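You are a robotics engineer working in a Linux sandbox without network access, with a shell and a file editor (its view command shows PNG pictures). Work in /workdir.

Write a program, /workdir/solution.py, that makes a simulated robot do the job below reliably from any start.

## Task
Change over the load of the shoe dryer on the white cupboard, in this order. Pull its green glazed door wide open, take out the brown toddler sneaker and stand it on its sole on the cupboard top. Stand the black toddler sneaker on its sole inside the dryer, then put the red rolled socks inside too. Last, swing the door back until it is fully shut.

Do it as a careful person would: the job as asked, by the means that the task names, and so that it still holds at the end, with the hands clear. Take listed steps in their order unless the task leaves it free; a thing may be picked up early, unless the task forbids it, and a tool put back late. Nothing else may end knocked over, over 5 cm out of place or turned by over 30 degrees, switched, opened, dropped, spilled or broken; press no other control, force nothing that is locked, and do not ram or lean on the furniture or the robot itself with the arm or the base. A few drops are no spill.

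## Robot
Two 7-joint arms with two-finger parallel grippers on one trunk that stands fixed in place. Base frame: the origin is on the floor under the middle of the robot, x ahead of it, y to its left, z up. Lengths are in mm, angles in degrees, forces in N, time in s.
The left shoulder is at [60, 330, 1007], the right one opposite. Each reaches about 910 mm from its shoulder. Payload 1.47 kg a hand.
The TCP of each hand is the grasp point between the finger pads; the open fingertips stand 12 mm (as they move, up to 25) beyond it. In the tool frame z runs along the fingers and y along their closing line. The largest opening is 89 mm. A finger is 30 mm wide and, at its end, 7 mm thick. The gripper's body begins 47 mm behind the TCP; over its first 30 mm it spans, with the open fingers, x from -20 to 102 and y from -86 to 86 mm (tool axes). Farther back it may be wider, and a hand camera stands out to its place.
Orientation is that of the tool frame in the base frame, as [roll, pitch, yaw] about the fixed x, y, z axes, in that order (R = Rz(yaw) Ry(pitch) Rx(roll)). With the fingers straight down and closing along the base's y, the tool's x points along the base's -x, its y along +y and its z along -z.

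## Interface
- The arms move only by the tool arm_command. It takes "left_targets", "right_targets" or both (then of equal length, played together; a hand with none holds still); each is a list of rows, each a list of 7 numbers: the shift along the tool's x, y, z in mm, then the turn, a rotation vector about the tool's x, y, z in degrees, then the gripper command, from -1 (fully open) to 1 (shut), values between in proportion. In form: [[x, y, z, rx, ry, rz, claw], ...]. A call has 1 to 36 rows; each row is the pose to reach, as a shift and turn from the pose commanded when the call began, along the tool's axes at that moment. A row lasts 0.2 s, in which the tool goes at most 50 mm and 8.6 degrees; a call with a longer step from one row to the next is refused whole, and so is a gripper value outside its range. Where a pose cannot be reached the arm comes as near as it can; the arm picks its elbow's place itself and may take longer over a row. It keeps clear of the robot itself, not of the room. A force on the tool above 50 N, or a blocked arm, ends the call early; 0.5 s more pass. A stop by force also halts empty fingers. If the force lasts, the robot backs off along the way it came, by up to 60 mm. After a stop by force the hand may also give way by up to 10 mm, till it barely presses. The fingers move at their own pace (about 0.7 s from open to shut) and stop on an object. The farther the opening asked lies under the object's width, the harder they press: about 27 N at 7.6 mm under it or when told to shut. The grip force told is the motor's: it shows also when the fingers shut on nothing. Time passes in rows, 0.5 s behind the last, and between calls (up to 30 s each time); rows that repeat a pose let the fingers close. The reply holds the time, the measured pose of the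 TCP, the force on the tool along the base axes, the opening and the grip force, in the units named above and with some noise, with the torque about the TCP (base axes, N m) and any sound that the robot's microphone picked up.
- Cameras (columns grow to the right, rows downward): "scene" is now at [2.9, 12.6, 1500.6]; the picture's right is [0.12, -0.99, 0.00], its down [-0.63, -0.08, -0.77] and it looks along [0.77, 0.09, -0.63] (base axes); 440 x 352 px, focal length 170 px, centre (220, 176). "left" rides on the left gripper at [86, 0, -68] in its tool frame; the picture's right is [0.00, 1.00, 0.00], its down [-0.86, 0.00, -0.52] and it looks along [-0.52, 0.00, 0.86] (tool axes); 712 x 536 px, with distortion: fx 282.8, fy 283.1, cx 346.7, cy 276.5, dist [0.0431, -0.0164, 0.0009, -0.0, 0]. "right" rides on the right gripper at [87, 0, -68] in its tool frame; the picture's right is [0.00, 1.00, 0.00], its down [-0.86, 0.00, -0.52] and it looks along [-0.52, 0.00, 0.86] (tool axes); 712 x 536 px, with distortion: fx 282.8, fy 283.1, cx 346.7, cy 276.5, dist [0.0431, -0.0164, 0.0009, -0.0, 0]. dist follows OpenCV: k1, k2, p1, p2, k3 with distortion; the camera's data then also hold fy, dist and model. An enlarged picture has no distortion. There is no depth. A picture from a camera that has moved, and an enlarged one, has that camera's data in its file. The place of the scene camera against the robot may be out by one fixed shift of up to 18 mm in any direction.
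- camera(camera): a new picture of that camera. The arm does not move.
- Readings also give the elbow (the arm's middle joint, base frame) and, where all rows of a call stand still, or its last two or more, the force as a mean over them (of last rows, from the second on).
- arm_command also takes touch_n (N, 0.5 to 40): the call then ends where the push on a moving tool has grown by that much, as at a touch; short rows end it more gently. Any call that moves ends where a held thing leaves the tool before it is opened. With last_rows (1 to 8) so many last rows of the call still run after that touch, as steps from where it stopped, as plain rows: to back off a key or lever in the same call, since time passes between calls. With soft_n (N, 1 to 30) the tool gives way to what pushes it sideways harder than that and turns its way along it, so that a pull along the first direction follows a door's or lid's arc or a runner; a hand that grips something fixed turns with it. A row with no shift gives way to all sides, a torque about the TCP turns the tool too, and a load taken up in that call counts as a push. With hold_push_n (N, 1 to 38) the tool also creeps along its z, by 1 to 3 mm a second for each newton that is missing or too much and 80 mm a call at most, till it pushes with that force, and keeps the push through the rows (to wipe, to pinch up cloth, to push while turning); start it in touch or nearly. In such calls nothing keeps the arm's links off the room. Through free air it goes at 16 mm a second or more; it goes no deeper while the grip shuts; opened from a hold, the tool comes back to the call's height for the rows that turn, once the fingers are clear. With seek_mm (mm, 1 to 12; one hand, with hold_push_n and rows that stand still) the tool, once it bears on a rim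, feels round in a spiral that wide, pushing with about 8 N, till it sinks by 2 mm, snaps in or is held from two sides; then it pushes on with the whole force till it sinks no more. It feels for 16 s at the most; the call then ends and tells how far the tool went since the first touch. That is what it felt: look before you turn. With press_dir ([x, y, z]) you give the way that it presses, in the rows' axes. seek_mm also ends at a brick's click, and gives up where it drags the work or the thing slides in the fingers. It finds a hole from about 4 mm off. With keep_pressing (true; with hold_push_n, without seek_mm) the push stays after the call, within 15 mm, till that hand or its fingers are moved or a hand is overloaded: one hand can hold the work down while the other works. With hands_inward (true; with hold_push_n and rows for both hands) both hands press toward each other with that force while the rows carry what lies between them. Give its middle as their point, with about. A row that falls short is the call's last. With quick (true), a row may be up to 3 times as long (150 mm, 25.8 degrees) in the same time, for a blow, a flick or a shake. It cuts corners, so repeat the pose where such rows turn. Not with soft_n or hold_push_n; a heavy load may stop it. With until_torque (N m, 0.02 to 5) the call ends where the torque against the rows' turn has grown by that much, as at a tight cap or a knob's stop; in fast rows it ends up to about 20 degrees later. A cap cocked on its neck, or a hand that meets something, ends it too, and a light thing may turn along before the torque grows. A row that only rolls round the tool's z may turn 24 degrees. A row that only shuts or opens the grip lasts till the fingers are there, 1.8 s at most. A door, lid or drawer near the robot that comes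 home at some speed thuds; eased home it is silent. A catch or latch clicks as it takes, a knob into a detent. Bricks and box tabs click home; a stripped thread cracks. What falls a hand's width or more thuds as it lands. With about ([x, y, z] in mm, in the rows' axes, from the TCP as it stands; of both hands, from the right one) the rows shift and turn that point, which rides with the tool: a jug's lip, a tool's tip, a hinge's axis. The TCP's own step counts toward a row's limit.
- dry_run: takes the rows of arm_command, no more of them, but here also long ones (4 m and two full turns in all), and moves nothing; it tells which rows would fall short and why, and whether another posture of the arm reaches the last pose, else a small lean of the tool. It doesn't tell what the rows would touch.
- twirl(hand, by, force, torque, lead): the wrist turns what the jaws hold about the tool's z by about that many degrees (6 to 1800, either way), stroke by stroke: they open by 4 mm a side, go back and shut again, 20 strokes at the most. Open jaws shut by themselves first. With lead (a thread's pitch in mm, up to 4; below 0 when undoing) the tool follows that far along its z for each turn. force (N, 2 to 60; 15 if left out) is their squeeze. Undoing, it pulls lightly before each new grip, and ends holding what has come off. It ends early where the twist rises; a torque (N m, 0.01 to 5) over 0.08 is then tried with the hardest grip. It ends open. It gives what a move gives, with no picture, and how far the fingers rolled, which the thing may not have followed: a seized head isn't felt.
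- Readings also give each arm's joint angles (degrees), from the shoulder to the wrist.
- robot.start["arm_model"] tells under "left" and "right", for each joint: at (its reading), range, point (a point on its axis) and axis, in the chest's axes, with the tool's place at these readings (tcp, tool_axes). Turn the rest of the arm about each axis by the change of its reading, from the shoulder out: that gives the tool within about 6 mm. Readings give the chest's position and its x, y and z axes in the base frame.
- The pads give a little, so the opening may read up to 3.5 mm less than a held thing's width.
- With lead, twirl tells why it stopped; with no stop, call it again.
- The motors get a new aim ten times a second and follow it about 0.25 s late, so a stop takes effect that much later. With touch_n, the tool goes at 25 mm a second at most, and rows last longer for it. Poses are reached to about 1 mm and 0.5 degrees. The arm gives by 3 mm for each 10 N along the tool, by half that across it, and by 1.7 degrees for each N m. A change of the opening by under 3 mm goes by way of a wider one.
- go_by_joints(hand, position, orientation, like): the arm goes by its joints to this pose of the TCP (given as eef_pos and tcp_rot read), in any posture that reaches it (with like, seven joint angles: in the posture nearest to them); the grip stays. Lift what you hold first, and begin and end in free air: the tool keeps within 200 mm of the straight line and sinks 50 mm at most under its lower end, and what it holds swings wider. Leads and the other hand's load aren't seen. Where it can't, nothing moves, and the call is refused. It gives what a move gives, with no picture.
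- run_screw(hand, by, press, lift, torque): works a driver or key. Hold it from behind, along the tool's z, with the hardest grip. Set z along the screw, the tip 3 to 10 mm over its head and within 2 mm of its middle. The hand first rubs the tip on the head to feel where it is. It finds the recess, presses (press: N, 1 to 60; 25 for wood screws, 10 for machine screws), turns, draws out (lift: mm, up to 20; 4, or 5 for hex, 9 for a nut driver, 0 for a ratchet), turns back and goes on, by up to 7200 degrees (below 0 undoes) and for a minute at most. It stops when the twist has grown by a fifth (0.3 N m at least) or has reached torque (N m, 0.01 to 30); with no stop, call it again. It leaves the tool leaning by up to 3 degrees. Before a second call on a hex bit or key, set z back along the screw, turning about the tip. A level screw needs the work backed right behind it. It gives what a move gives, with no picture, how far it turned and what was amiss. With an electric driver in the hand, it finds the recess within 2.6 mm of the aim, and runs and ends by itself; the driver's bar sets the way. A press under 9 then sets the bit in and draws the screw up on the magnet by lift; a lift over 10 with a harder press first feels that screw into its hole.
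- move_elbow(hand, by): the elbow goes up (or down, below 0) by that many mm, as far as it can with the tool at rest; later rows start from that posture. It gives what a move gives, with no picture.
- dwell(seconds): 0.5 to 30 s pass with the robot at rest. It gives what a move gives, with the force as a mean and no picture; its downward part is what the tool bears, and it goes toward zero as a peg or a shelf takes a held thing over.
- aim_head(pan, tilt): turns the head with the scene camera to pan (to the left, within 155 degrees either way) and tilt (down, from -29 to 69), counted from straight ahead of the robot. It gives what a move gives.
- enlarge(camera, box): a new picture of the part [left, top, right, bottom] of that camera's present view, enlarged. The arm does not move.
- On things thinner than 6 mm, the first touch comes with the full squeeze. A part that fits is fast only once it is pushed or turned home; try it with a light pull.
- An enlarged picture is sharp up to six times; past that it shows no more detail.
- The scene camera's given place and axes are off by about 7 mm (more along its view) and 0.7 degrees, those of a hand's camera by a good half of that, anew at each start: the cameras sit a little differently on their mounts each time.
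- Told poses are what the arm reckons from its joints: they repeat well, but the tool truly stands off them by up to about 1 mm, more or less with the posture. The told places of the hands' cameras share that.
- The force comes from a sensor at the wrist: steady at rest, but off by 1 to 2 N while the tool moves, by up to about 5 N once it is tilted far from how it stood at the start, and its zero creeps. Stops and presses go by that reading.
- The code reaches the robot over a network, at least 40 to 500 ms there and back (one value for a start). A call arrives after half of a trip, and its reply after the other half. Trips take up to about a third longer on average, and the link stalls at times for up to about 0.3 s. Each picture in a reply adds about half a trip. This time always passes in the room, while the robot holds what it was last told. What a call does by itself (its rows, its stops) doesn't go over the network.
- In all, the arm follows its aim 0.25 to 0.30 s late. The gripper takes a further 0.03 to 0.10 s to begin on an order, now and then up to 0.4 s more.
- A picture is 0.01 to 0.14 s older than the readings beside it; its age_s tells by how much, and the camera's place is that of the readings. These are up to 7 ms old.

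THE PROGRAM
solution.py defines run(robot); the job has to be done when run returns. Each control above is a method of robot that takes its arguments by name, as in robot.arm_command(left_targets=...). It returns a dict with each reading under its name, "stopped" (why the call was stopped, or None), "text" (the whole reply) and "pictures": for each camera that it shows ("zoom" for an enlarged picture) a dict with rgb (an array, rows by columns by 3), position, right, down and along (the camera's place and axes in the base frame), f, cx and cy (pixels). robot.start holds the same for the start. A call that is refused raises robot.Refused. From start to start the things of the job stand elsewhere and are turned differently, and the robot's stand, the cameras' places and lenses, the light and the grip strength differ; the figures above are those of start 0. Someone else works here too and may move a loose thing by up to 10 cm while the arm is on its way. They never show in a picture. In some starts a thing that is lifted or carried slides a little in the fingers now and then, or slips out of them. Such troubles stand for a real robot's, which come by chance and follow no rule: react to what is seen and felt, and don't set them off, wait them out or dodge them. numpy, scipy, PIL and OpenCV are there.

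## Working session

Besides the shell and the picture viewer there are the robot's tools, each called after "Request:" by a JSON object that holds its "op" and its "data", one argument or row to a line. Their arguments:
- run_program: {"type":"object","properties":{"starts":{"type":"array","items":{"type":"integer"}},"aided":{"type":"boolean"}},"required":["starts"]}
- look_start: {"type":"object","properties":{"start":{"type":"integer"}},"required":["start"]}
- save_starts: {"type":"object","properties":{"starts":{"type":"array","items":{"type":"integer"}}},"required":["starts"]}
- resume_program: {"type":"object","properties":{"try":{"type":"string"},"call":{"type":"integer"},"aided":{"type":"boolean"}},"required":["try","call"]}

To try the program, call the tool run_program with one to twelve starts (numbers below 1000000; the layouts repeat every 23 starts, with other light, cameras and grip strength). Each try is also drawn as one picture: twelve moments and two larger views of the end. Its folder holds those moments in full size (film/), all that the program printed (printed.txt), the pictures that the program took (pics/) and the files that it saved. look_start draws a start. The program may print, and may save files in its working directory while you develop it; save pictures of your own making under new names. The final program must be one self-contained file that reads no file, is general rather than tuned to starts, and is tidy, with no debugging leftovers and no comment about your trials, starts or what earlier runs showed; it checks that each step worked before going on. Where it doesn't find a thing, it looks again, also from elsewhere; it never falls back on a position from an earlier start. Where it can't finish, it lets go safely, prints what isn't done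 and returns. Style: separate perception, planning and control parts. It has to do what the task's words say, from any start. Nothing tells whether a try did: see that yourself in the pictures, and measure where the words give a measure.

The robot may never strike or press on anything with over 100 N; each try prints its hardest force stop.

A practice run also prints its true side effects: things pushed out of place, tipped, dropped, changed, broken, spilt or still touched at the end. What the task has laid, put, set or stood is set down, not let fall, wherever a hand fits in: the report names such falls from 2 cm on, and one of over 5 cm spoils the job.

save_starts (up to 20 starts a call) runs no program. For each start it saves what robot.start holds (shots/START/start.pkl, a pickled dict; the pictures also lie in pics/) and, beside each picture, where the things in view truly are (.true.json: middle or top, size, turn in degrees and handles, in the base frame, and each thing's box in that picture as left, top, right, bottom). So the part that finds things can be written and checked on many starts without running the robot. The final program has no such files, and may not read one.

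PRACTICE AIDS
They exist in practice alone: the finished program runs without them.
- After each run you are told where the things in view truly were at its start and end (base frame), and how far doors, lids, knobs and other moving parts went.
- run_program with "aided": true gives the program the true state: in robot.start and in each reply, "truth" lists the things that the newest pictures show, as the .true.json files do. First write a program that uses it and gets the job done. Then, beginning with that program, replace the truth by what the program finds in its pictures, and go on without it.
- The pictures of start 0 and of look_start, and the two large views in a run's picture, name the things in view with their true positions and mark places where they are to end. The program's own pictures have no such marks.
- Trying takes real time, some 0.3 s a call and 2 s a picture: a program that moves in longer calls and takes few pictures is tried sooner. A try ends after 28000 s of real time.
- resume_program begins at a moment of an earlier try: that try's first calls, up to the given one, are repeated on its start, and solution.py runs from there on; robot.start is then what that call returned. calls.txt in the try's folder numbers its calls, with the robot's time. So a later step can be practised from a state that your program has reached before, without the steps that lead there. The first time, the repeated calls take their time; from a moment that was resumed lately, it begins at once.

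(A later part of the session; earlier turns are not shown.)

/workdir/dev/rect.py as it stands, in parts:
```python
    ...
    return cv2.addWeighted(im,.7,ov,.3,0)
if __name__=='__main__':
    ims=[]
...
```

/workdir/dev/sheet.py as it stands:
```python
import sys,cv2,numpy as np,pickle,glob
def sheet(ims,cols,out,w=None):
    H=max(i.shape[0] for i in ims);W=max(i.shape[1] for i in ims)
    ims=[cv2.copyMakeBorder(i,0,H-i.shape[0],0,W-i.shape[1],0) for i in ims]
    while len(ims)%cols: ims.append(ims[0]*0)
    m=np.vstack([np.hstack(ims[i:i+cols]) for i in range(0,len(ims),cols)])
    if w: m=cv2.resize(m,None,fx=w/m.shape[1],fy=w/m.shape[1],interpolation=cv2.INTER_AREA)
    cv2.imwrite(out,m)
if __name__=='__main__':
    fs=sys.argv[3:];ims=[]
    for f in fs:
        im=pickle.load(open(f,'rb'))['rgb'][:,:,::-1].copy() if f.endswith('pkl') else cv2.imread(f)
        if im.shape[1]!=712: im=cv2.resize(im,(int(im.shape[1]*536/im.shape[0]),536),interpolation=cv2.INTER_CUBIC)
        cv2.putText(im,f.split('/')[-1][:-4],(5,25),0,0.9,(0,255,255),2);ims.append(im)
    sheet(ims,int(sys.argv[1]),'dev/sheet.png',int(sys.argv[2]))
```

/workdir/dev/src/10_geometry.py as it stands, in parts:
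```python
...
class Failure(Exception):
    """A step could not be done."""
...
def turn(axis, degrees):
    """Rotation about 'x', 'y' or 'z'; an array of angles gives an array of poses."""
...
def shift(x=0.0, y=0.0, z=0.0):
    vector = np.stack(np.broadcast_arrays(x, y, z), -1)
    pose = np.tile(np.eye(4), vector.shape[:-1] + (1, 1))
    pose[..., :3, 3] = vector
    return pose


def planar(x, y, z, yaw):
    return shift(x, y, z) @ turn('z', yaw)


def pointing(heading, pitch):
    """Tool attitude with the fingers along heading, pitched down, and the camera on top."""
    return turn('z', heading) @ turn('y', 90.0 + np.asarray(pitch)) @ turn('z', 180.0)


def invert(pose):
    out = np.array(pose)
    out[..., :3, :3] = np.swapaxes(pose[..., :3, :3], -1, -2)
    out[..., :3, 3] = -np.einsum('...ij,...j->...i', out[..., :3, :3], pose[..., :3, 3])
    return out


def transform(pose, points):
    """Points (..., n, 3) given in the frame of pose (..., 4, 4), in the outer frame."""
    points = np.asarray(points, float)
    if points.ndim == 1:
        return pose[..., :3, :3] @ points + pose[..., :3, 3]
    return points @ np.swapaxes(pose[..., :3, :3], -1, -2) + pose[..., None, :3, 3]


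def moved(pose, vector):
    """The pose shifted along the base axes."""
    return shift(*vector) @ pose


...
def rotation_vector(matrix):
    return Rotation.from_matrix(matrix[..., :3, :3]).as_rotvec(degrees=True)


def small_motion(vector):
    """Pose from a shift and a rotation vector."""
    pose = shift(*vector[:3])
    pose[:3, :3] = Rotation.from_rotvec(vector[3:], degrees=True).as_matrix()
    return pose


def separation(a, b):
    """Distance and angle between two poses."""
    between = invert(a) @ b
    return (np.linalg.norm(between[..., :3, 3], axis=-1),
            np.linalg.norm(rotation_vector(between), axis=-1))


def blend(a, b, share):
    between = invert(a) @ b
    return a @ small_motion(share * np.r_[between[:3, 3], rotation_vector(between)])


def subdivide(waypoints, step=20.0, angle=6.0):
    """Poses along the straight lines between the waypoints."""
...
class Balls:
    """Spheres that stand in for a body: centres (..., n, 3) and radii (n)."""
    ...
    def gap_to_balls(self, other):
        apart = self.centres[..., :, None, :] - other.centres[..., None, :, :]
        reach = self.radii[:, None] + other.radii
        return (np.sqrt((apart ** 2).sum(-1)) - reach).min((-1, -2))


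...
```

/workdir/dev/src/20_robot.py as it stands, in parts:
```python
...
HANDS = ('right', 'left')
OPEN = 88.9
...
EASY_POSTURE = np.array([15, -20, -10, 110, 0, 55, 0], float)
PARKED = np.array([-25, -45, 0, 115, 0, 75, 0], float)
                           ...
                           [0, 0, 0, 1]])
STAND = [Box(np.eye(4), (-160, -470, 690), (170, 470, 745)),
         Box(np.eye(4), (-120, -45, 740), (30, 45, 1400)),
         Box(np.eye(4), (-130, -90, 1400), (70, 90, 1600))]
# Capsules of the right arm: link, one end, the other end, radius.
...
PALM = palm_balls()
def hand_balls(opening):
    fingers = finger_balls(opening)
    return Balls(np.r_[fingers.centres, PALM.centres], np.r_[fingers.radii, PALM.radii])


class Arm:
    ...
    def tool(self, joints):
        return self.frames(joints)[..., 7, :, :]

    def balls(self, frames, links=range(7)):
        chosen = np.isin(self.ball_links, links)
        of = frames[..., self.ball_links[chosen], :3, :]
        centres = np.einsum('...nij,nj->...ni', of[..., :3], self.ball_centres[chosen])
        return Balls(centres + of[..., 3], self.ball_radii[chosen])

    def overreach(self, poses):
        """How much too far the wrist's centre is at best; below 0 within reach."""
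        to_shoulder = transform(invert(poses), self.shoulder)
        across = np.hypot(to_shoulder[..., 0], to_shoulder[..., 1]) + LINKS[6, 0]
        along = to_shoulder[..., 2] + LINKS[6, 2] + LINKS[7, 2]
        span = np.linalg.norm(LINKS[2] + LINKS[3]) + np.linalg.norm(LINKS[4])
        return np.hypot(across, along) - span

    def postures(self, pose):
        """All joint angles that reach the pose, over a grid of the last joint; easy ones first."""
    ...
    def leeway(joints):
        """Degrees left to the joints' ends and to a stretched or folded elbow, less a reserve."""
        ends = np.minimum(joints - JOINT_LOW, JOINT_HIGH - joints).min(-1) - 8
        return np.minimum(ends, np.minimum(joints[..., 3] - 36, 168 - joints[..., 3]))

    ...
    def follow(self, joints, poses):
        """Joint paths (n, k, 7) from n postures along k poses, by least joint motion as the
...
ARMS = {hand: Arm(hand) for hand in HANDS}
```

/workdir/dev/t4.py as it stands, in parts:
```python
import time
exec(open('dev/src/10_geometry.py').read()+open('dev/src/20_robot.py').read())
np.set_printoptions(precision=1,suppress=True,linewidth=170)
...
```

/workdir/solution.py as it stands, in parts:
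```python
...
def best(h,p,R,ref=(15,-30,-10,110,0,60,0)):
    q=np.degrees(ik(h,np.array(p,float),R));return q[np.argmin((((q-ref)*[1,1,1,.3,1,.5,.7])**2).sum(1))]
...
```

```bash
cd /workdir/dev/src; python3 - <<'E'
s=open('20_robot.py').read()
s=s.replace("""STAND = [Box(np.eye(4), (-160, -470, 690), (170, 470, 745)),
         Box(np.eye(4), (-120, -45, 740), (30, 45, 1400)),
         Box(np.eye(4), (-130, -90, 1400), (70, 90, 1600))]""","""STAND = [Box(np.eye(4), (-170, -470, 690), (190, 470, 742)),
         Box(np.eye(4), (-140, -40, 740), (-55, 40, 1420)),
         Box(np.eye(4), (-140, -90, 1420), (60, 90, 1620))]""")
open('20_robot.py','w').write(s)
E
cat > 30_room.py <<'E'


# ======================================================================================
# Model of the room
# ======================================================================================
# The dryer's frame lies on the floor under the hinge, x into the dryer and y to its left.
# The cupboard's frame lies on the floor under its front right corner, with like axes.

TOP = 800.0
RACK = 836.0
CEILING = 1075.0
DRYER_WIDTH, DRYER_DEPTH, DRYER_TOP = 400.0, 388.0, 1155.0
WALL = 16.0
DOOR_THICKNESS, DOOR_BOTTOM, DOOR_TOP = 18.0, 806.0, 1094.0
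HANDLE = np.array([-40.0, -370.0, 955.0])
CUPBOARD_DEPTH, CUPBOARD_WIDTH = 480.0, 1290.0


class Shape:
    """A thing as cross-sections along its length x, standing on z = 0.

    A section is (x, right, left, shoulder, crown, top): it is as wide as right to left up to
    the height of its shoulder, and narrows from there to crown times that at its top.
    """

    def __init__(self, sections):
        self.sections = np.array(sections, float)
        self.length = np.ptp(self.sections[:, 0])
        self.width = np.ptp(self.sections[:, 1:3])
        self.height = self.sections[:, 5].max()
        self.points = self.rings().reshape(-1, 3)

    def rings(self):
        x, right, left, shoulder, crown, top = self.sections.T
        middle, half, foot = (left + right) / 2, (left - right) / 2 * crown, 0 * x
        outline = [(right, foot), (right, shoulder), (middle - half, top),
                   (middle + half, top), (left, shoulder), (left, foot)]
        return np.stack([np.c_[x, y, z] for y, z in outline], 1)

    def boxes(self, pose):
        rings = self.rings()
        slabs = np.concatenate([rings[:-1], rings[1:]], 1)
        return [Box(pose, slab.min(0), slab.max(0)) for slab in slabs]


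SHAPES = {
    'brown sneaker': Shape([(-67, -10, 10, 20, .8, 62), (-55, -21, 21, 20, .7, 64),
                            (-10, -26, 26, 15, .5, 66), (15, -29, 29, 15, .4, 54),
                            (40, -29, 29, 15, .5, 40), (58, -22, 22, 15, .6, 32),
                            (67, -9, 9, 15, .6, 24)]),
    'black sneaker': Shape([(-71, -10, 10, 20, .8, 58), (-58, -22, 22, 20, .7, 61),
                            (-8, -28, 28, 15, .5, 70), (17, -31, 31, 15, .4, 57),
                            (42, -31, 31, 15, .5, 40), (61, -24, 24, 15, .6, 31),
                            (71, -10, 10, 15, .6, 22)]),
    'red socks': Shape([(-43, -32, 32, 42, .5, 59), (43, -32, 32, 42, .5, 59)]),
}


@dataclass
class Room:
    """What is known of the furniture, and the poses of the loose things by name."""
    dryer: np.ndarray
    cupboard: np.ndarray
    door_angle: float = 0.0
    things: dict = field(default_factory=dict)

    def door(self, angle=None):
        return self.dryer @ turn('z', -np.asarray(self.door_angle if angle is None else angle))

    def door_solids(self, angle=None):
        """The door's leaf and its handle."""
        pose = self.door(angle)
        return [Box(pose, (0, -DRYER_WIDTH, DOOR_BOTTOM), (DOOR_THICKNESS, 0, DOOR_TOP)),
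                Box(pose, HANDLE - (7, 7, 75), HANDLE + (40, 7, 75))]

    def surfaces(self):
        """What things stand on: the cupboard, and the dryer's base with the rack."""
        return [Box(self.cupboard, (0, 0, 0), (CUPBOARD_DEPTH, CUPBOARD_WIDTH, TOP)),
                Box(self.dryer, (DOOR_THICKNESS, -DRYER_WIDTH, TOP), (DRYER_DEPTH, 0, RACK))]

    def walls(self):
        """The dryer's casing and cord, the things on its left, and the room's walls."""
        front, right = DOOR_THICKNESS, -DRYER_WIDTH
        return [Box(self.dryer, (front, right, TOP), (DRYER_DEPTH, right + WALL, DRYER_TOP)),
                Box(self.dryer, (front, -WALL, TOP), (DRYER_DEPTH, 0, DRYER_TOP)),
                Box(self.dryer, (front, right, CEILING), (DRYER_DEPTH, 0, DRYER_TOP)),
                Box(self.dryer, (-10, right, DOOR_TOP), (front, 0, DRYER_TOP)),
                Box(self.dryer, (330, right, TOP), (DRYER_DEPTH, 0, DRYER_TOP)),
                Box(self.dryer, (10, 40, TOP), (440, 700, 1040)),
                Box(self.cupboard, (CUPBOARD_DEPTH - 70, -600, 0), (900, 2000, 2500)),
                Box(self.cupboard, (-1500, -900, 0), (900, -520, 2500))]

    def thing_solids(self, without=None):
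        return [box for name, pose in self.things.items() if name != without
                for box in SHAPES[name].boxes(pose)]

    def obstacles(self, without=None):
        return self.walls() + self.door_solids() + self.thing_solids(without)

    def solids(self):
        return self.surfaces() + self.obstacles()

    def in_dryer(self, pose):
        x, y, _ = transform(invert(self.dryer), pose[:3, 3])
        return 0 < x < DRYER_DEPTH and -DRYER_WIDTH < y < 0
E
cat > 50_motion_planning.py <<'E'


# ======================================================================================
# Planning: motions of an arm
# ======================================================================================

ARM_MARGIN = 8.0
FREE_MARGIN = 22.0


@dataclass
class Leg:
    """A stretch of the tool's way, with what the arm has to keep clear of on it."""
    waypoints: list
    opening: float
    solids: list

    def poses(self):
        return subdivide(self.waypoints)


@dataclass
class Motion:
    """Named legs that one hand runs one after the other, from a given posture."""
    hand: str
    posture: np.ndarray
    legs: dict
    cost: float


def robot_gap(hand, frames, opening, other_joints):
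    """Least distance of the arm from the stand, its own shoulder and the other arm."""
    arm = ARMS[hand]
    other = ARMS[HANDS[hand == HANDS[0]]]
    other_frames = other.frames(other_joints)
    grip, other_grip = hand_balls(opening), PALM.at(other_frames[7])
    grip = Balls(grip.centres[::2], grip.radii[::2] + 10).at(frames[..., 7, :, :])
    far, near = arm.balls(frames, (4, 5)), arm.balls(frames, (0, 1))
    moving, other_arm = arm.balls(frames, (2, 3, 4, 5)), other.balls(other_frames)
    return np.min([grip.gap(STAND), moving.gap(STAND), grip.gap_to_balls(near),
                   far.gap_to_balls(near), grip.gap_to_balls(other_arm),
                   moving.gap_to_balls(other_arm), grip.gap_to_balls(other_grip),
                   moving.gap_to_balls(other_grip)], 0)


def fit_posture(hand, legs, other_joints, tries=20):
    """The Motion with the best first posture from which the arm runs the legs, or None."""
    arm = ARMS[hand]
    ways = {name: leg.poses() for name, leg in legs.items()}
    if max(arm.overreach(poses).max() for poses in ways.values()) > -4:
        return None
    first = arm.postures(next(iter(ways.values()))[0])
    first = first[arm.strain(first) < 200]
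    first = first[::max(1, len(first) // tries)]
    joints, strain, gap = first, np.zeros(len(first)), np.full(len(first), 40.0)
    for name, leg in legs.items():
        if not len(first):
            return None
        path, kept = arm.follow(joints, ways[name])
        first, path, strain, gap = first[kept], path[kept], strain[kept], gap[kept]
        if not len(first):
            return None
        frames = arm.frames(path)
        gap = np.minimum(gap, arm.balls(frames).gap(leg.solids).min(1))
        gap = np.minimum(gap, robot_gap(hand, frames[:, ::2], leg.opening, other_joints).min(1) - 5)
        strain = np.maximum(strain, arm.strain(path).max(1))
        kept = gap > ARM_MARGIN
        first, joints, strain, gap = first[kept], path[kept, -1], strain[kept], gap[kept]
    if not len(first):
        return None
    cost = strain / 10 + (40 - gap) / 3
    return Motion(hand, first[cost.argmin()], legs, cost.min())


def joint_line(a, b, step=3.0):
    return np.linspace(a, b, int(np.abs(b - a).max() / step) + 2)


class RoutePlanner:
    """Finds ways by the joints through free air for an empty hand."""

    def __init__(self, hand, opening, solids, other_joints):
        self.hand, self.arm, self.opening = hand, ARMS[hand], opening
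        self.solids, self.other_joints = solids, other_joints

    def gaps(self, joints):
        frames = self.arm.frames(joints)
        return np.min([hand_balls(self.opening).at(frames[..., 7, :, :]).gap(self.solids),
                       self.arm.balls(frames).gap(self.solids) + 8,
                       robot_gap(self.hand, frames, self.opening, self.other_joints) + 8], 0)

    def clear(self, a, b):
        """Whether the line keeps its margin, or near its ends at least the gap that they have."""
        line = joint_line(a, b)
        gaps = self.gaps(line)
        ramp = 0.5 * np.abs(line - a).max(1)
        needed = np.minimum(gaps[0] - 2 + ramp, gaps[-1] - 2 + ramp[::-1])
        return (gaps > np.minimum(needed, FREE_MARGIN)).all()

    def route(self, start, goal):
        """Postures from start to goal with clear lines between them, or None."""
        if self.clear(start, goal):
            return [start, goal]
        random = np.random.default_rng(0)
        centres = [start, goal, (start + goal) / 2, EASY_POSTURE - (15, 20, -10, 0, 0, 0, 0)]
        vias = np.vstack([random.normal(centre, spread, (60, 7))
                          for centre in centres for spread in (10, 25)])
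        vias = vias[(self.arm.leeway(vias) > 0) & (self.gaps(vias) > FREE_MARGIN + 15)]
        vias = vias[np.argsort(np.linalg.norm(vias - start, axis=1)
                               + np.linalg.norm(vias - goal, axis=1))]
        leaving, arriving = [], []
        for via in vias:
            leaves, arrives = self.clear(start, via), self.clear(via, goal)
            if leaves and arrives:
                return [start, via, goal]
            leaving += [via] * leaves
            arriving += [via] * arrives
        for a, b in product(leaving[:15], arriving[:15]):
            if self.clear(a, b):
                return [start, a, b, goal]
        return None

    def hops(self, a, b):
        """The line cut into pieces on which the tool goes nearly straight."""
        for count in range(1, 12):
            cuts = np.linspace(a, b, count + 1)
            if all(self._nearly_straight(*piece) for piece in zip(cuts, cuts[1:])):
                break
        return list(cuts[1:])

    def _nearly_straight(self, a, b):
        points = self.arm.tool(np.linspace(a, b, 9))[:, :3, 3]
        bow = np.linalg.norm(points - np.linspace(points[0], points[-1], 9), axis=1).max()
        sag = min(points[0, 2], points[-1, 2]) - points[:, 2].min()
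        return bow < 80 and sag < 20 and np.abs(b - a).max() < 75
E
cat > 52_door_planning.py <<'E'


# ======================================================================================
# Planning: the door
# ======================================================================================

AJAR, WIDE_OPEN = 35.0, 104.0
HANDLE_OPENING, EDGE_OPENING, EDGE_PLAY = 50.0, 70.0, 5.0


def backed_off(pose, distance):
    return pose @ shift(z=-distance)


def door_arc(room, hold, start, end):
    """The door's angles and the tool's poses while a hold on the door goes round with it."""
    angles = np.linspace(start, end, int(abs(end - start) / 2.5) + 2)
    return angles, room.door(angles) @ hold


def door_motion(room, hand, hold, start, end, openings, stand_off, other_joints):
    """Reach a hold on the door, take it from start to end, and leave it; None if blocked."""
    angles, arc = door_arc(room, hold, start, end)
    fixed = room.surfaces() + room.walls() + room.thing_solids()
    wide, narrow = openings
    legs = {'reach': Leg([backed_off(arc[0], stand_off), arc[0]], wide,
                         fixed + room.door_solids(start)),
            'swing': Leg(list(arc), narrow, fixed + room.door_solids(angles)),
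            'leave': Leg([arc[-1], backed_off(arc[-1], stand_off)], wide,
                         fixed + room.door_solids(end))}
    for leg in legs.values():
        poses = leg.poses()
        if hand_balls(leg.opening).at(poses).gap(fixed).min() < 15:
            return None
        if PALM.at(poses).gap(leg.solids).min() < 12:
            return None
    return fit_posture(hand, legs, other_joints)


def cheapest(motions):
    return min((motion for motion in motions if motion), key=lambda m: m.cost, default=None)


def plan_handle(room, start, end, other_joints):
    """Move the door by its handle."""
    holds = [shift(*HANDLE) @ pointing(heading, pitch)
             for heading, pitch in product((-20, 0, 20, 40), (10, 20, 30))]
    holds += [shift(*HANDLE) @ pointing(heading, pitch) @ turn('z', 180)
              for heading, pitch in product((0, 20, 40), (45,))]
    return cheapest(door_motion(room, hand, hold, start, end, (HANDLE_OPENING, 10.0), 70,
                                other_joints) for hand, hold in product(HANDS, holds))


def plan_edge(room, start, end, other_joints):
    """Move the door with the fingers astride its top edge."""
    holds = [shift(DOOR_THICKNESS / 2, -radius, DOOR_TOP - 8) @ pointing(heading, pitch)
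             for radius, (heading, pitch) in product(
                 (200, 250, 300), ((90, 60), (90, 90), (90, 120), (-90, 60), (-90, 90)))]
    openings = EDGE_OPENING, DOOR_THICKNESS + 2 * EDGE_PLAY
    return cheapest(door_motion(room, hand, hold, start, end, openings, 70, other_joints)
                    for hand, hold in product(HANDS, holds))
E
cat > 60_control.py <<'E'


# ======================================================================================
# Control
# ======================================================================================

ROW_TIME, MOST_ROWS = 0.2, 36


def timed(waypoints, speed, turn_rate):
    """One pose a row along the waypoints, easing in and out."""
    poses = np.array(waypoints)
    far, turned = separation(poses[:-1], poses[1:])
    rows = np.maximum(far / speed, turned / turn_rate) / ROW_TIME
    marks = np.r_[0, np.cumsum(rows + 1e-9)]
    count = int(np.ceil(marks[-1] + 1))
    pace = np.minimum(1, np.minimum(np.arange(count) + 1, np.arange(count, 0, -1)) / 2)
    out = []
    for mark in np.cumsum(pace) / pace.sum() * marks[-1]:
        i = min(np.searchsorted(marks, mark), len(rows)) - 1
        out.append(blend(poses[i], poses[i + 1], (mark - marks[i]) / (marks[i + 1] - marks[i])))
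    return np.array(out)


class Body:
    """The robot's calls, in terms of poses and openings."""

    def __init__(self, robot):
        self.robot, self.readings = robot, robot.start
        self.claw = {hand: -1.0 for hand in HANDS}

    def pose(self, hand):
        pose = shift(*self.readings[hand + '_eef_pos'])
        angles = self.readings[hand + '_tcp_rot']
        pose[:3, :3] = Rotation.from_euler('xyz', angles, degrees=True).as_matrix()
        return pose

    def joints(self, hand):
        return np.array(self.readings[hand + '_joint angles'], float)

    def other_joints(self, hand):
        return self.joints(HANDS[hand == HANDS[0]])

    def opening(self, hand):
        return self.readings[hand + '_grip_width']

    def force(self, hand):
        return np.array(self.readings[hand + '_force'], float)

    def _call(self, control, **arguments):
        try:
            self.readings = control(**arguments)
        except self.robot.Refused as refusal:
            raise Failure(f'a move was refused: {refusal}') from refusal
        return self.readings['stopped']

    def _rows(self, hand, poses, **options):
        relative = invert(self.pose(hand)) @ poses
        rows = np.c_[relative[:, :3, 3], rotation_vector(relative),
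                     np.full(len(poses), self.claw[hand])]
        return self._call(self.robot.arm_command, **{hand + '_targets': rows.tolist()}, **options)

    def move(self, hand, waypoints, speed=200.0, turn_rate=38.0, **options):
        """Take the tool through the waypoints; returns why it was stopped, or None."""
        poses = timed([self.pose(hand), *waypoints], speed, turn_rate)
        for part in np.array_split(poses, int(np.ceil(len(poses) / MOST_ROWS))):
            stopped = self._rows(hand, part, **options)
            if stopped:
                return stopped
        return None

    def grip(self, hand, opening):
        """Send the fingers to an opening, and return the one that they reach."""
        self.claw[hand] = float(np.clip(1 - 2 * opening / OPEN, -1, 1))
        self._rows(hand, self.pose(hand)[None])
        return self.opening(hand)

    def hop(self, hand, joints):
        """Go by the joints to a posture close by."""
        pose = ARMS[hand].tool(joints)
        angles = Rotation.from_matrix(pose[:3, :3]).as_euler('xyz', degrees=True)
        return self._call(self.robot.go_by_joints, hand=hand, position=pose[:3, 3].tolist(),
                          orientation=angles.tolist(), like=joints.tolist())

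    def travel(self, hand, goal, solids):
        """Take an empty hand through free air to a posture."""
        for _ in range(4):
            planner = RoutePlanner(hand, self.opening(hand), solids, self.other_joints(hand))
            route = planner.route(self.joints(hand), goal)
            if route is None:
                break
            for joints in [hop for a, b in zip(route, route[1:]) for hop in planner.hops(a, b)]:
                if self.hop(hand, joints) or np.abs(self.joints(hand) - joints).max() > 20:
                    break
            else:
                return
        raise Failure(f'the {hand} arm found no free way')
E
cd /workdir; cat > dev/lib.py <<'E'
import glob,json,time,pickle,sys
for _f in sorted(glob.glob('/workdir/dev/src/*.py')): exec(compile(open(_f).read(),_f,'exec'))
np.set_printoptions(precision=1,suppress=True,linewidth=170)
exec(open('/workdir/dev/truth.py').read())
def start_truth(s):
    return [t for c in ['scene','left','right'] for t in json.load(open(f'/workdir/shots/{s}/pics/000_{c}.true.json'))['things']]
E
cat > dev/truth.py <<'E'
NAMES={'right toddler suede sneaker':'brown sneaker','right toddler mesh sneaker':'black sneaker','rolled socks':'red socks'}
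def truth_things(things):
    return {NAMES[t['name']]:planar(t['centre'][0],t['centre'][1],t['foot_top_z'][0],t['yaw']) for t in things if t['name'] in NAMES}
def truth_dryer(things):
    d=[t for t in things if t['name']=='shoe dryer door'][0];p=np.array(d['pivot'][:2]);h=np.array(d['handles'][0][:2])-p
    return planar(*p,0,np.degrees(np.arctan2(h[1],h[0])-np.arctan2(-370,-40))+d['now']),d['now']
CUP={0:(855,300),1:(805,200),2:(755,250),3:(855,300),4:(805,250),5:(755,350),6:(855,250),7:(855,350),8:(805,250),9:(805,250),10:(805,300),11:(755,350),12:(755,300),13:(855,450),14:(755,250),15:(755,150),17:(855,350),18:(805,400),19:(805,100),20:(755,250),21:(905,300),22:(755,250)}
def truth_room(things,s):
    D,a=truth_dryer(things)
    C=planar(CUP[s%23][0]-258,CUP[s%23][1]-645,0,0) if s%23 in CUP else D@planar(-60,-680,0,0)
    return Room(D,C,a,truth_things(things))
E
cat > dev/t5.py <<'E'
exec(open('/workdir/dev/lib.py').read())
for s in range(23):
    room=truth_room(start_truth(s),s);t=time.time()
    out=[]
    for m,a in((plan_handle(room,0,AJAR,PARKED),0),(plan_edge(room,AJAR,WIDE_OPEN,PARKED),AJAR)):
        if m is None: out.append('NONE');continue
        H=invert(room.door(a))@m.legs['swing'].waypoints[0]
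        out.append(f'{m.hand} {m.cost:.0f} r{H[1,3]:.0f} z{H[:3,2]} x{H[2,0]:.1f} {m.posture.round()}')
    print(s,*out,round(time.time()-t,1))
E
python3 dev/t5.py
```

```text
0 left 8 r-370 z[ 0.5  0.5 -0.7] x-0.7 [ 62.  41.  -5.  62. -41.  88. -74.] left 7 r-250 z[ 0.  0. -1.] x0.0 [ 48.   2. -17.  83.   1.  95.  90.] 4.3
1 right 9 r-370 z[ 0.7  0.  -0.7] x-0.7 [ 36. -13.   5. 137. -57.  38. -90.] left 6 r-250 z[ 0.  0. -1.] x0.0 [39. -1. -8. 87. -0. 94. 78.] 3.9
2 left 8 r-370 z[ 0.5  0.5 -0.7] x-0.7 [ 62.  37.   2.  68. -45.  89. -70.] left 7 r-200 z[ 0.  0. -1.] x0.0 [ 64.  -2. -33.  88.  -1.  94.  86.] 4.0
3 left 8 r-370 z[ 0.5  0.5 -0.7] x-0.7 [ 61.  43.  -5.  59. -40.  89. -74.] left 6 r-200 z[-0.  0. -1.] x0.0 [23.  2.  3. 83. -0. 95. 86.] 4.2
4 left 9 r-370 z[ 0.5  0.5 -0.7] x-0.7 [ 60.  48.   1.  50. -44.  95. -74.] left 7 r-250 z[ 0.  0. -1.] x0.0 [40.  4. -5. 81.  0. 95. 94.] 4.2
5 left 8 r-370 z[ 0.5  0.5 -0.7] x-0.7 [ 48.  18.  11.  96. -49.  80. -66.] left 5 r-200 z[ 0.  0. -1.] x0.0 [ 25. -10.  -6.  96.  -1.  93.  74.] 3.5
6 left 9 r-370 z[ 0.5  0.5 -0.7] x-0.7 [ 61.  56. -14.  38. -33.  89. -86.] left 6 r-200 z[ 0.  0. -1.] x0.0 [ 32.  19. -10.  61.   3. 100.  78.] 4.8
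7 left 8 r-370 z[ 0.5  0.5 -0.7] x-0.7 [ 41.  31.  12.  79. -53.  79. -74.] left 5 r-200 z[ 0.  0. -1.] x0.0 [12. 10.  3. 73. -1. 97. 70.] 4.3
8 left 9 r-370 z[ 0.5  0.5 -0.7] x-0.7 [ 54.  44.   9.  56. -50.  91. -74.] left 6 r-200 z[ 0.  0. -1.] x0.0 [30.  8. -3. 76.  0. 96. 82.] 4.4
9 left 8 r-370 z[ 0.5  0.5 -0.7] x-0.7 [ 52.  28.   6.  82. -48.  82. -70.] left 6 r-250 z[ 0.  0. -1.] x0.0 [17. -3. 10. 89.  0. 94. 82.] 4.1
10 left 8 r-370 z[ 0.5  0.5 -0.7] x-0.7 [ 46.  33.  15.  75. -53.  86. -70.] left 6 r-200 z[ 0.  0. -1.] x0.0 [-1.  3. 24. 82. -1. 95. 78.] 4.3
11 left 8 r-370 z[ 0.5  0.5 -0.7] x-0.7 [ 48.  32.   9.  75. -48.  90. -66.] left 9 r-200 z[ 0.  0. -1.] x0.0 [28. -7. -7. 93. -1. 94. 86.] 4.4
12 left 9 r-370 z[ 0.5  0.5 -0.7] x-0.7 [ 67.  27.  -8.  84. -41.  81. -70.] left 6 r-200 z[ 0.  0. -1.] x0.0 [ 8. -6. 15. 93.  2. 94. 78.] 4.1
13 right 9 r-370 z[ 0.7  0.2 -0.7] x-0.7 [  54.   15.   -7.  107.  -49.   26. -110.] left 4 r-250 z[-0.  0. -1.] x0.0 [ 1. -6.  1. 93.  0. 94. 54.] 3.1
14 left 8 r-370 z[ 0.5  0.5 -0.7] x-0.7 [ 62.  37.   2.  68. -45.  89. -70.] left 7 r-200 z[ 0.  0. -1.] x0.0 [ 64.  -2. -33.  88.  -1.  94.  86.] 4.3
15 left 9 r-370 z[ 0.7  0.2 -0.7] x-0.7 [ 66.  41.   1.  63. -47.  78. -82.] left 7 r-200 z[ 0.  0. -1.] x0.0 [45. 11. -6. 72.  1. 97. 94.] 4.6
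16 right 9 r-370 z[ 0.7  0.2 -0.7] x-0.7 [ 22. -10.  12. 133. -56.  38. -90.] left 5 r-300 z[ 0.  0. -1.] x0.0 [ 33.  23.  -2.  55.   1. 102.  50.] 3.0
17 left 8 r-370 z[ 0.5  0.5 -0.7] x-0.7 [ 43.  32.   6.  76. -49.  80. -74.] left 6 r-200 z[ 0.  0. -1.] x0.0 [ 6.  8.  8. 76. -1. 96. 74.] 4.2
18 left 8 r-370 z[ 0.5  0.5 -0.7] x-0.7 [ 38.  16.  13. 100. -51.  74. -70.] left 5 r-200 z[ 0.  0. -1.] x0.0 [ 35.  -3. -24.  89.  -1.  94.  66.] 3.3
19 left 9 r-370 z[ 0.5  0.5 -0.7] x-0.7 [ 66.  52.  -5.  43. -41.  90. -82.] left 6 r-200 z[ 0.  0. -1.] x0.0 [27. 16.  7. 66. -2. 99. 82.] 4.3
20 left 8 r-370 z[ 0.5  0.5 -0.7] x-0.7 [ 62.  37.   2.  68. -45.  89. -70.] left 7 r-200 z[ 0.  0. -1.] x0.0 [ 64.  -2. -33.  88.  -1.  94.  86.] 3.9
21 right 9 r-370 z[ 0.7  0.  -0.7] x-0.7 [  27.   17.    1.  105.  -50.   24. -114.] left 7 r-300 z[ 0.  0. -1.] x0.0 [ 27.  33.  -3.  39.   2. 108.  82.] 3.7
22 left 8 r-370 z[ 0.5  0.5 -0.7] x-0.7 [ 62.  37.   2.  68. -45.  89. -70.] left 7 r-200 z[ 0.  0. -1.] x0.0 [ 64.  -2. -33.  88.  -1.  94.  86.] 3.9
```

```bash
cd /workdir; cat > dev/xp.py <<'E'
import pickle
np.set_printoptions(precision=1,suppress=True,linewidth=170)
class X(Body):
    n=0
    def _call(self,control,**a):
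        r=Body._call(self,control,**a);R=self.readings
        h=a.get('hand') or ('left' if 'left_targets' in a else 'right')
        extra=[l for l in R['text'].split('\n') if not l.startswith(('left_','right_','clock','chest','head','left joints','right joints'))]
        print(R['clock'],h[0],'J' if 'hand' in a else len(a[h+'_targets']),R[h+'_eef_pos'],'F',R[h+'_force'],'w',R[h+'_grip_width'],R[h+'_finger_force'],*[e[:150] for e in extra])
        return r
    def shot(self,cam,box=None):
        r=self.robot.camera(camera=cam) if box is None else self.robot.enlarge(camera=cam,box=box)
        p=list(r['pictures'].values())[0]
        p={**p,'cam':cam,'state':{k:v for k,v in self.readings.items() if k not in('pictures','text')},'truth':r.get('truth')}
        pickle.dump(p,open(f'shot{self.n:02d}.pkl','wb')); self.n+=1; return p
    def door(self):
        t=[t for t in self.readings.get('truth') or [] if t['name']=='shoe dryer door']
        print('   door',t[0]['now'] if t else None)
    def look(self,hand,room,eye,target):
        al=np.array(target,float)-eye;al/=np.linalg.norm(al);a=np.cross(al,[.01,.02,1]);a/=np.linalg.norm(a)
        C=shift(*eye);C[:3,:3]=np.c_[a,np.cross(al,a),al];best=None
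        M=np.array(CAMERA_ON_TOOL);M[:3,:3]=Rotation.from_matrix(M[:3,:3]).as_matrix()
        for w in range(0,360,30):
            T=C@turn('z',w)@invert(M)
            if hand_balls(OPEN).at(T).gap(room.solids())<20: continue
            m=fit_posture(hand,{'a':Leg([T,T],OPEN,room.solids())},self.other_joints(hand))
            if m and(best is None or m.cost<best.cost): best=m
        if best is None: print('no view',eye);return
        self.travel(hand,best.posture,room.solids());return self.shot(hand)
E
cat > dev/mk2.sh <<'E'
cd /workdir; cat dev/src/[1-6]*.py dev/truth.py dev/xp.py $1 > solution.py
E
cat > dev/e5.py <<'E'
def run(robot):
    b=X(robot);room=truth_room(robot.start['truth'],int(2))
    for h in HANDS:
        b.move(h,[moved(b.pose(h),(-50,0,120))]);b.travel(h,PARKED,room.solids())
    b.shot('scene',[130,70,330,230])
    def go(m,wide,narrow,end,**kw):
        h=m.hand;b.grip(h,wide);b.travel(h,m.posture,room.solids())
        b.move(h,m.legs['reach'].waypoints[1:],speed=100);b.shot(h);b.grip(h,narrow);b.door()
        w=m.legs['swing'].waypoints
        for part in np.array_split(np.array(w[1:]),3): b.move(h,list(part),speed=100,**kw);b.door()
        b.grip(h,wide);b.door();b.move(h,m.legs['leave'].waypoints[1:]);b.door();room.door_angle=end
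        return h
    h=go(plan_handle(room,0,AJAR,PARKED),HANDLE_OPENING,0,AJAR)
    m=plan_edge(room,AJAR,WIDE_OPEN,PARKED)
    if m.hand!=h: b.travel(h,PARKED,room.solids())
    go(m,EDGE_OPENING,28,WIDE_OPEN);b.grip(m.hand,OPEN);b.travel(m.hand,PARKED,room.solids())
    b.shot('scene',[130,70,330,230]);b.door()
    for eye,t in(((-150,-250,930),(150,-250,930)),((-130,-400,1000),(120,-250,870)),((-110,-150,1000),(120,-250,870)),((-30,-250,1020),(120,-250,860))):
        b.look('right',room,transform(room.dryer,eye),transform(room.dryer,t))
    b.travel('right',PARKED,room.solids())
    h=go(plan_edge(room,WIDE_OPEN,AJAR,PARKED),EDGE_OPENING,28,AJAR)
    m=plan_handle(room,AJAR,0,PARKED)
    if m.hand!=h: b.travel(h,PARKED,room.solids())
    go(m,HANDLE_OPENING,0,0)
E
sh dev/mk2.sh dev/e5.py
```

```text
(no output)
```

Request:
{"op": "run_program", "data": {
  "starts": [2],
  "aided": true
}}

```text
start 2: the program crashed; ended at 15 s after 8 calls; force stops 0; side effects: none; picture: runs/009_start2/film.png
truly, at the start (base frame, mm): shoe dryer door middle [569.0, 60.0, 953.0], turned to 0.0 degrees (shut 0.0, open 110.0); right toddler suede sneaker middle [680.0, 20.0, 869.0], turned -180.0 degrees; shoe-care cupboard top top [755.0, 250.0, 800.0], turned -90.0 degrees; right toddler mesh sneaker middle [593.0, -325.0, 835.0], turned 73.0 degrees; shoe dryer top [740.0, 70.0, 836.0], turned 90.0 degrees; rolled socks middle [725.0, -333.0, 830.0], turned -69.0 degrees; start button of the shoe dryer middle [558.0, -80.0, 1128.0], slid to -0.0 (shut 0.0, open 4.0); shoe dryer middle [756.0, 70.0, 977.0], turned 90.0 degrees
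truly, at the end (base frame, mm): shoe dryer door middle [569.0, 60.0, 953.0], turned to 0.0 degrees (shut 0.0, open 110.0); right toddler suede sneaker middle [680.0, 20.0, 869.0], turned -180.0 degrees; right toddler mesh sneaker middle [593.0, -325.0, 835.0], turned 73.0 degrees; shoe dryer top [740.0, 70.0, 836.0], turned 90.0 degrees; rolled socks middle [725.0, -333.0, 830.0], turned -69.0 degrees
truly, parts that move: shoe dryer door turns from 0 (shut) to 110 (open) degrees: 0 at the start, 0 to 0 on the way, 0 at the end; start button of the shoe dryer slides from 0 (shut) to 4 (open) mm: -0 at the start, -0 to -0 on the way, -0 at the end
1.6 r 5 [295.9, -182.2, 1285.0] F [0.0, 0.2, -0.1] w 88.8 0.1
3.8 r J [364.8, -308.9, 1281.5] F [0.1, -0.1, 0.3] w 88.8 0.0
5.9 r J [358.6, -469.4, 1282.1] F [0.2, 0.4, 0.1] w 88.8 0.0
7.5 l 5 [312.0, 147.6, 1299.3] F [-0.1, 0.1, 0.1] w 88.8 0.0
9.7 l J [383.6, 304.4, 1292.3] F [0.1, 0.3, -0.3] w 88.8 0.1
11.8 l J [358.2, 468.8, 1282.2] F [0.0, -0.3, 0.0] w 88.8 0.1
15.0 l 1 [358.5, 469.2, 1282.2] F [-0.4, 0.1, 0.0] w 50.1 0.1
Traceback (most recent call last):
  File "solution.py", line 778, in run
    h=go(plan_handle(room,0,AJAR,PARKED),HANDLE_OPENING,0,AJAR)
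  File "solution.py", line 772, in go
    h=m.hand;b.grip(h,wide);b.travel(h,m.posture,room.solids())
                            ~~~~~~~~^^^^^^^^^^^^^^^^^^^^^^^^^^^
  File "solution.py", line 717, in travel
    route = planner.route(self.joints(hand), goal)
  File "solution.py", line 548, in route
    leaving += [via] * leaves
               ~~~~~~^~~~~~~~
TypeError: can't multiply sequence by non-int of type 'numpy.bool'
```

```bash
cd /workdir; head -42 runs/009*/printed.txt; python3 dev/sheet.py 3 1700 runs/009*/shot0[0-8].pkl
```

```text
1.6 r 5 [295.9, -182.2, 1285.0] F [0.0, 0.2, -0.1] w 88.8 0.1
3.8 r J [364.8, -308.9, 1281.5] F [0.1, -0.1, 0.3] w 88.8 0.0
5.9 r J [358.6, -469.4, 1282.1] F [0.2, 0.4, 0.1] w 88.8 0.0
7.5 l 5 [312.0, 147.6, 1299.3] F [-0.1, 0.1, 0.1] w 88.8 0.0
9.7 l J [383.6, 304.4, 1292.3] F [0.1, 0.3, -0.3] w 88.8 0.1
11.8 l J [358.2, 468.8, 1282.2] F [0.0, -0.3, 0.0] w 88.8 0.1
15.0 l 1 [358.5, 469.2, 1282.2] F [-0.4, 0.1, 0.0] w 50.1 0.1
Traceback (most recent call last):
  File "solution.py", line 778, in run
    h=go(plan_handle(room,0,AJAR,PARKED),HANDLE_OPENING,0,AJAR)
  File "solution.py", line 772, in go
    h=m.hand;b.grip(h,wide);b.travel(h,m.posture,room.solids())
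                            ~~~~~~~~^^^^^^^^^^^^^^^^^^^^^^^^^^^
  File "solution.py", line 717, in travel
    route = planner.route(self.joints(hand), goal)
  File "solution.py", line 548, in route
    leaving += [via] * leaves
               ~~~~~~^~~~~~~~
TypeError: can't multiply sequence by non-int of type 'numpy.bool'
```

View /workdir/dev/sheet.png

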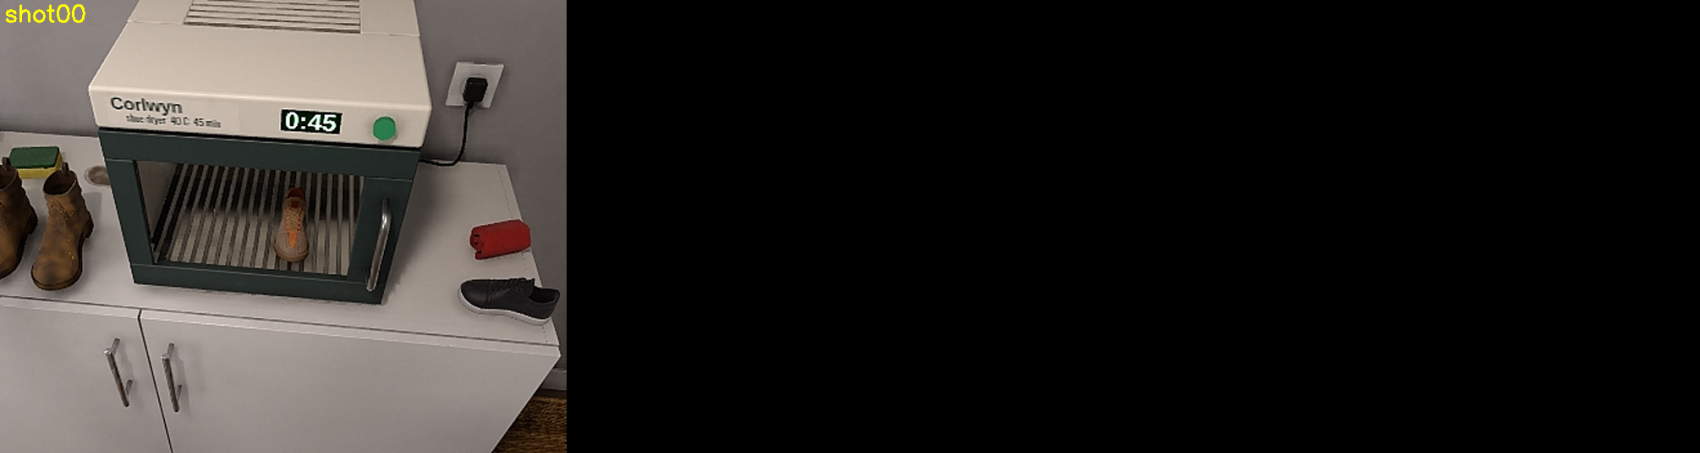

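```bash
cd /workdir; sed -i 's/        return (gaps > np.minimum(needed, FREE_MARGIN)).all()/        return bool((gaps > np.minimum(needed, FREE_MARGIN)).all())/' dev/src/50_motion_planning.py
cat > dev/mock0.py <<'E'
import sys,os
exec(open('/workdir/dev/lib.py').read())
class Mock:
    class Refused(Exception): pass
    def __init__(s,n):
        d=pickle.load(open(f'/workdir/shots/{n}/start.pkl','rb'));s.pics=d['pictures'];s.truth=start_truth(n)
        s.q={h:np.array(d[h+'_joint angles']) for h in HANDS};s.w={h:88.8 for h in HANDS};s.t=0;s.start=s.rd()
    def rd(s):
        r={'stopped':None,'text':'','clock':round(s.t,1),'truth':s.truth,'pictures':s.pics}
        for h in HANDS:
            T=ARMS[h].tool(s.q[h]);r[h+'_eef_pos']=T[:3,3].round(1).tolist();r[h+'_tcp_rot']=Rotation.from_matrix(T[:3,:3]).as_euler('xyz',degrees=True).tolist()
            r[h+'_joint angles']=s.q[h].tolist();r[h+'_force']=[0,0,0];r[h+'_grip_width']=s.w[h];r[h+'_finger_force']=0
        return r
    def arm_command(s,**k):
        for h in HANDS:
            rows=k.get(h+'_targets')
            if rows is None: continue
            assert 1<=len(rows)<=36
            T=ARMS[h].tool(s.q[h]);P=np.array([T]+[T@small_motion(np.array(r[:6])) for r in rows]);a,b=separation(P[:-1],P[1:]);assert a.max()<50 and b.max()<8.6,(a,b)
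            p,ok=ARMS[h].follow(s.q[h][None],subdivide(list(P)));s.q[h]=p[0,-1];s.w[h]=(1-rows[-1][6])/2*OPEN;s.t+=.2*len(rows)+.6
            if not ok[0]: print('MOCK: off the path',p[0,-1])
        return s.rd()
    def go_by_joints(s,hand,position,orientation,like): s.q[hand]=np.array(like);s.t+=2;return s.rd()
    def camera(s,camera): return s.rd()
    def enlarge(s,camera,box): return s.rd()
    def dwell(s,seconds): return s.rd()
if __name__=='__main__':
    os.chdir('/tmp');g={};exec(compile(open('/workdir/solution.py').read(),'solution.py','exec'),g);g['run'](Mock(int(sys.argv[1])))
E
sh dev/mk2.sh dev/e5.py; python3 dev/mock0.py 2 | grep -v door | tail -32 | cut -c1-60
```

```text
56.2 r J [513.6, -21.5, 950.8] F [0, 0, 0] w 88.9 0 
58.2 r J [505.1, -36.9, 946.9] F [0, 0, 0] w 88.9 0 
60.2 r J [488.5, -57.1, 939.9] F [0, 0, 0] w 88.9 0 
62.2 r J [469.4, 141.7, 945.1] F [0, 0, 0] w 88.9 0 
64.2 r J [413.2, 172.7, 931.3] F [0, 0, 0] w 88.9 0 
66.2 r J [531.1, 49.4, 970.6] F [0, 0, 0] w 88.9 0 
68.2 r J [494.9, 82.4, 904.6] F [0, 0, 0] w 88.9 0 
70.2 r J [588.9, -14.2, 932.3] F [0, 0, 0] w 88.9 0 
72.2 r J [444.9, 26.5, 965.4] F [0, 0, 0] w 88.9 0 
74.2 r J [367.4, -125.3, 970.8] F [0, 0, 0] w 88.9 0 
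76.2 r J [358.3, -469.1, 1282.7] F [0, 0, 0] w 88.9 0 
77.0 l 1 [358.3, 469.1, 1282.7] F [0, 0, 0] w 70.0 0 
79.0 l J [365.8, 309.7, 1156.0] F [0, 0, 0] w 70.0 0 
80.6 l 5 [365.7, 309.6, 1086.0] F [0, 0, 0] w 70.0 0 
81.4 l 1 [365.7, 309.6, 1086.0] F [0, 0, 0] w 28.0 0 
83.2 l 6 [367.1, 224.2, 1086.0] F [0, 0, 0] w 28.0 0 
84.8 l 5 [398.8, 154.1, 1086.0] F [0, 0, 0] w 28.0 0 
86.4 l 5 [454.7, 101.0, 1086.0] F [0, 0, 0] w 28.0 0 
87.2 l 1 [454.7, 101.0, 1086.0] F [0, 0, 0] w 70.0 0 
88.4 l 3 [454.6, 101.0, 1156.0] F [0, 0, 0] w 70.0 0 
89.2 l 1 [454.6, 101.0, 1156.0] F [0, 0, 0] w 50.00000000000
91.2 l J [396.5, 51.2, 1152.2] F [0, 0, 0] w 50.000000000000
93.2 l J [322.3, 7.0, 1154.9] F [0, 0, 0] w 50.0000000000000
95.2 l J [219.2, -26.7, 1137.6] F [0, 0, 0] w 50.00000000000
97.2 l J [267.7, -14.5, 1004.5] F [0, 0, 0] w 50.00000000000
98.8 l 5 [317.0, -10.1, 955.0] F [0, 0, 0] w 50.000000000000
99.6 l 1 [317.0, -10.1, 955.0] F [0, 0, 0] w 0.0 0 
101.2 l 5 [378.7, -53.9, 955.0] F [0, 0, 0] w 0.0 0 
102.8 l 5 [448.0, -84.3, 955.0] F [0, 0, 0] w 0.0 0 
104.4 l 5 [522.0, -100.0, 955.0] F [0, 0, 0] w 0.0 0 
105.2 l 1 [522.0, -100.0, 955.0] F [0, 0, 0] w 50.0000000000
106.4 l 3 [484.1, -131.8, 1004.5] F [0, 0, 0] w 50.000000000
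```

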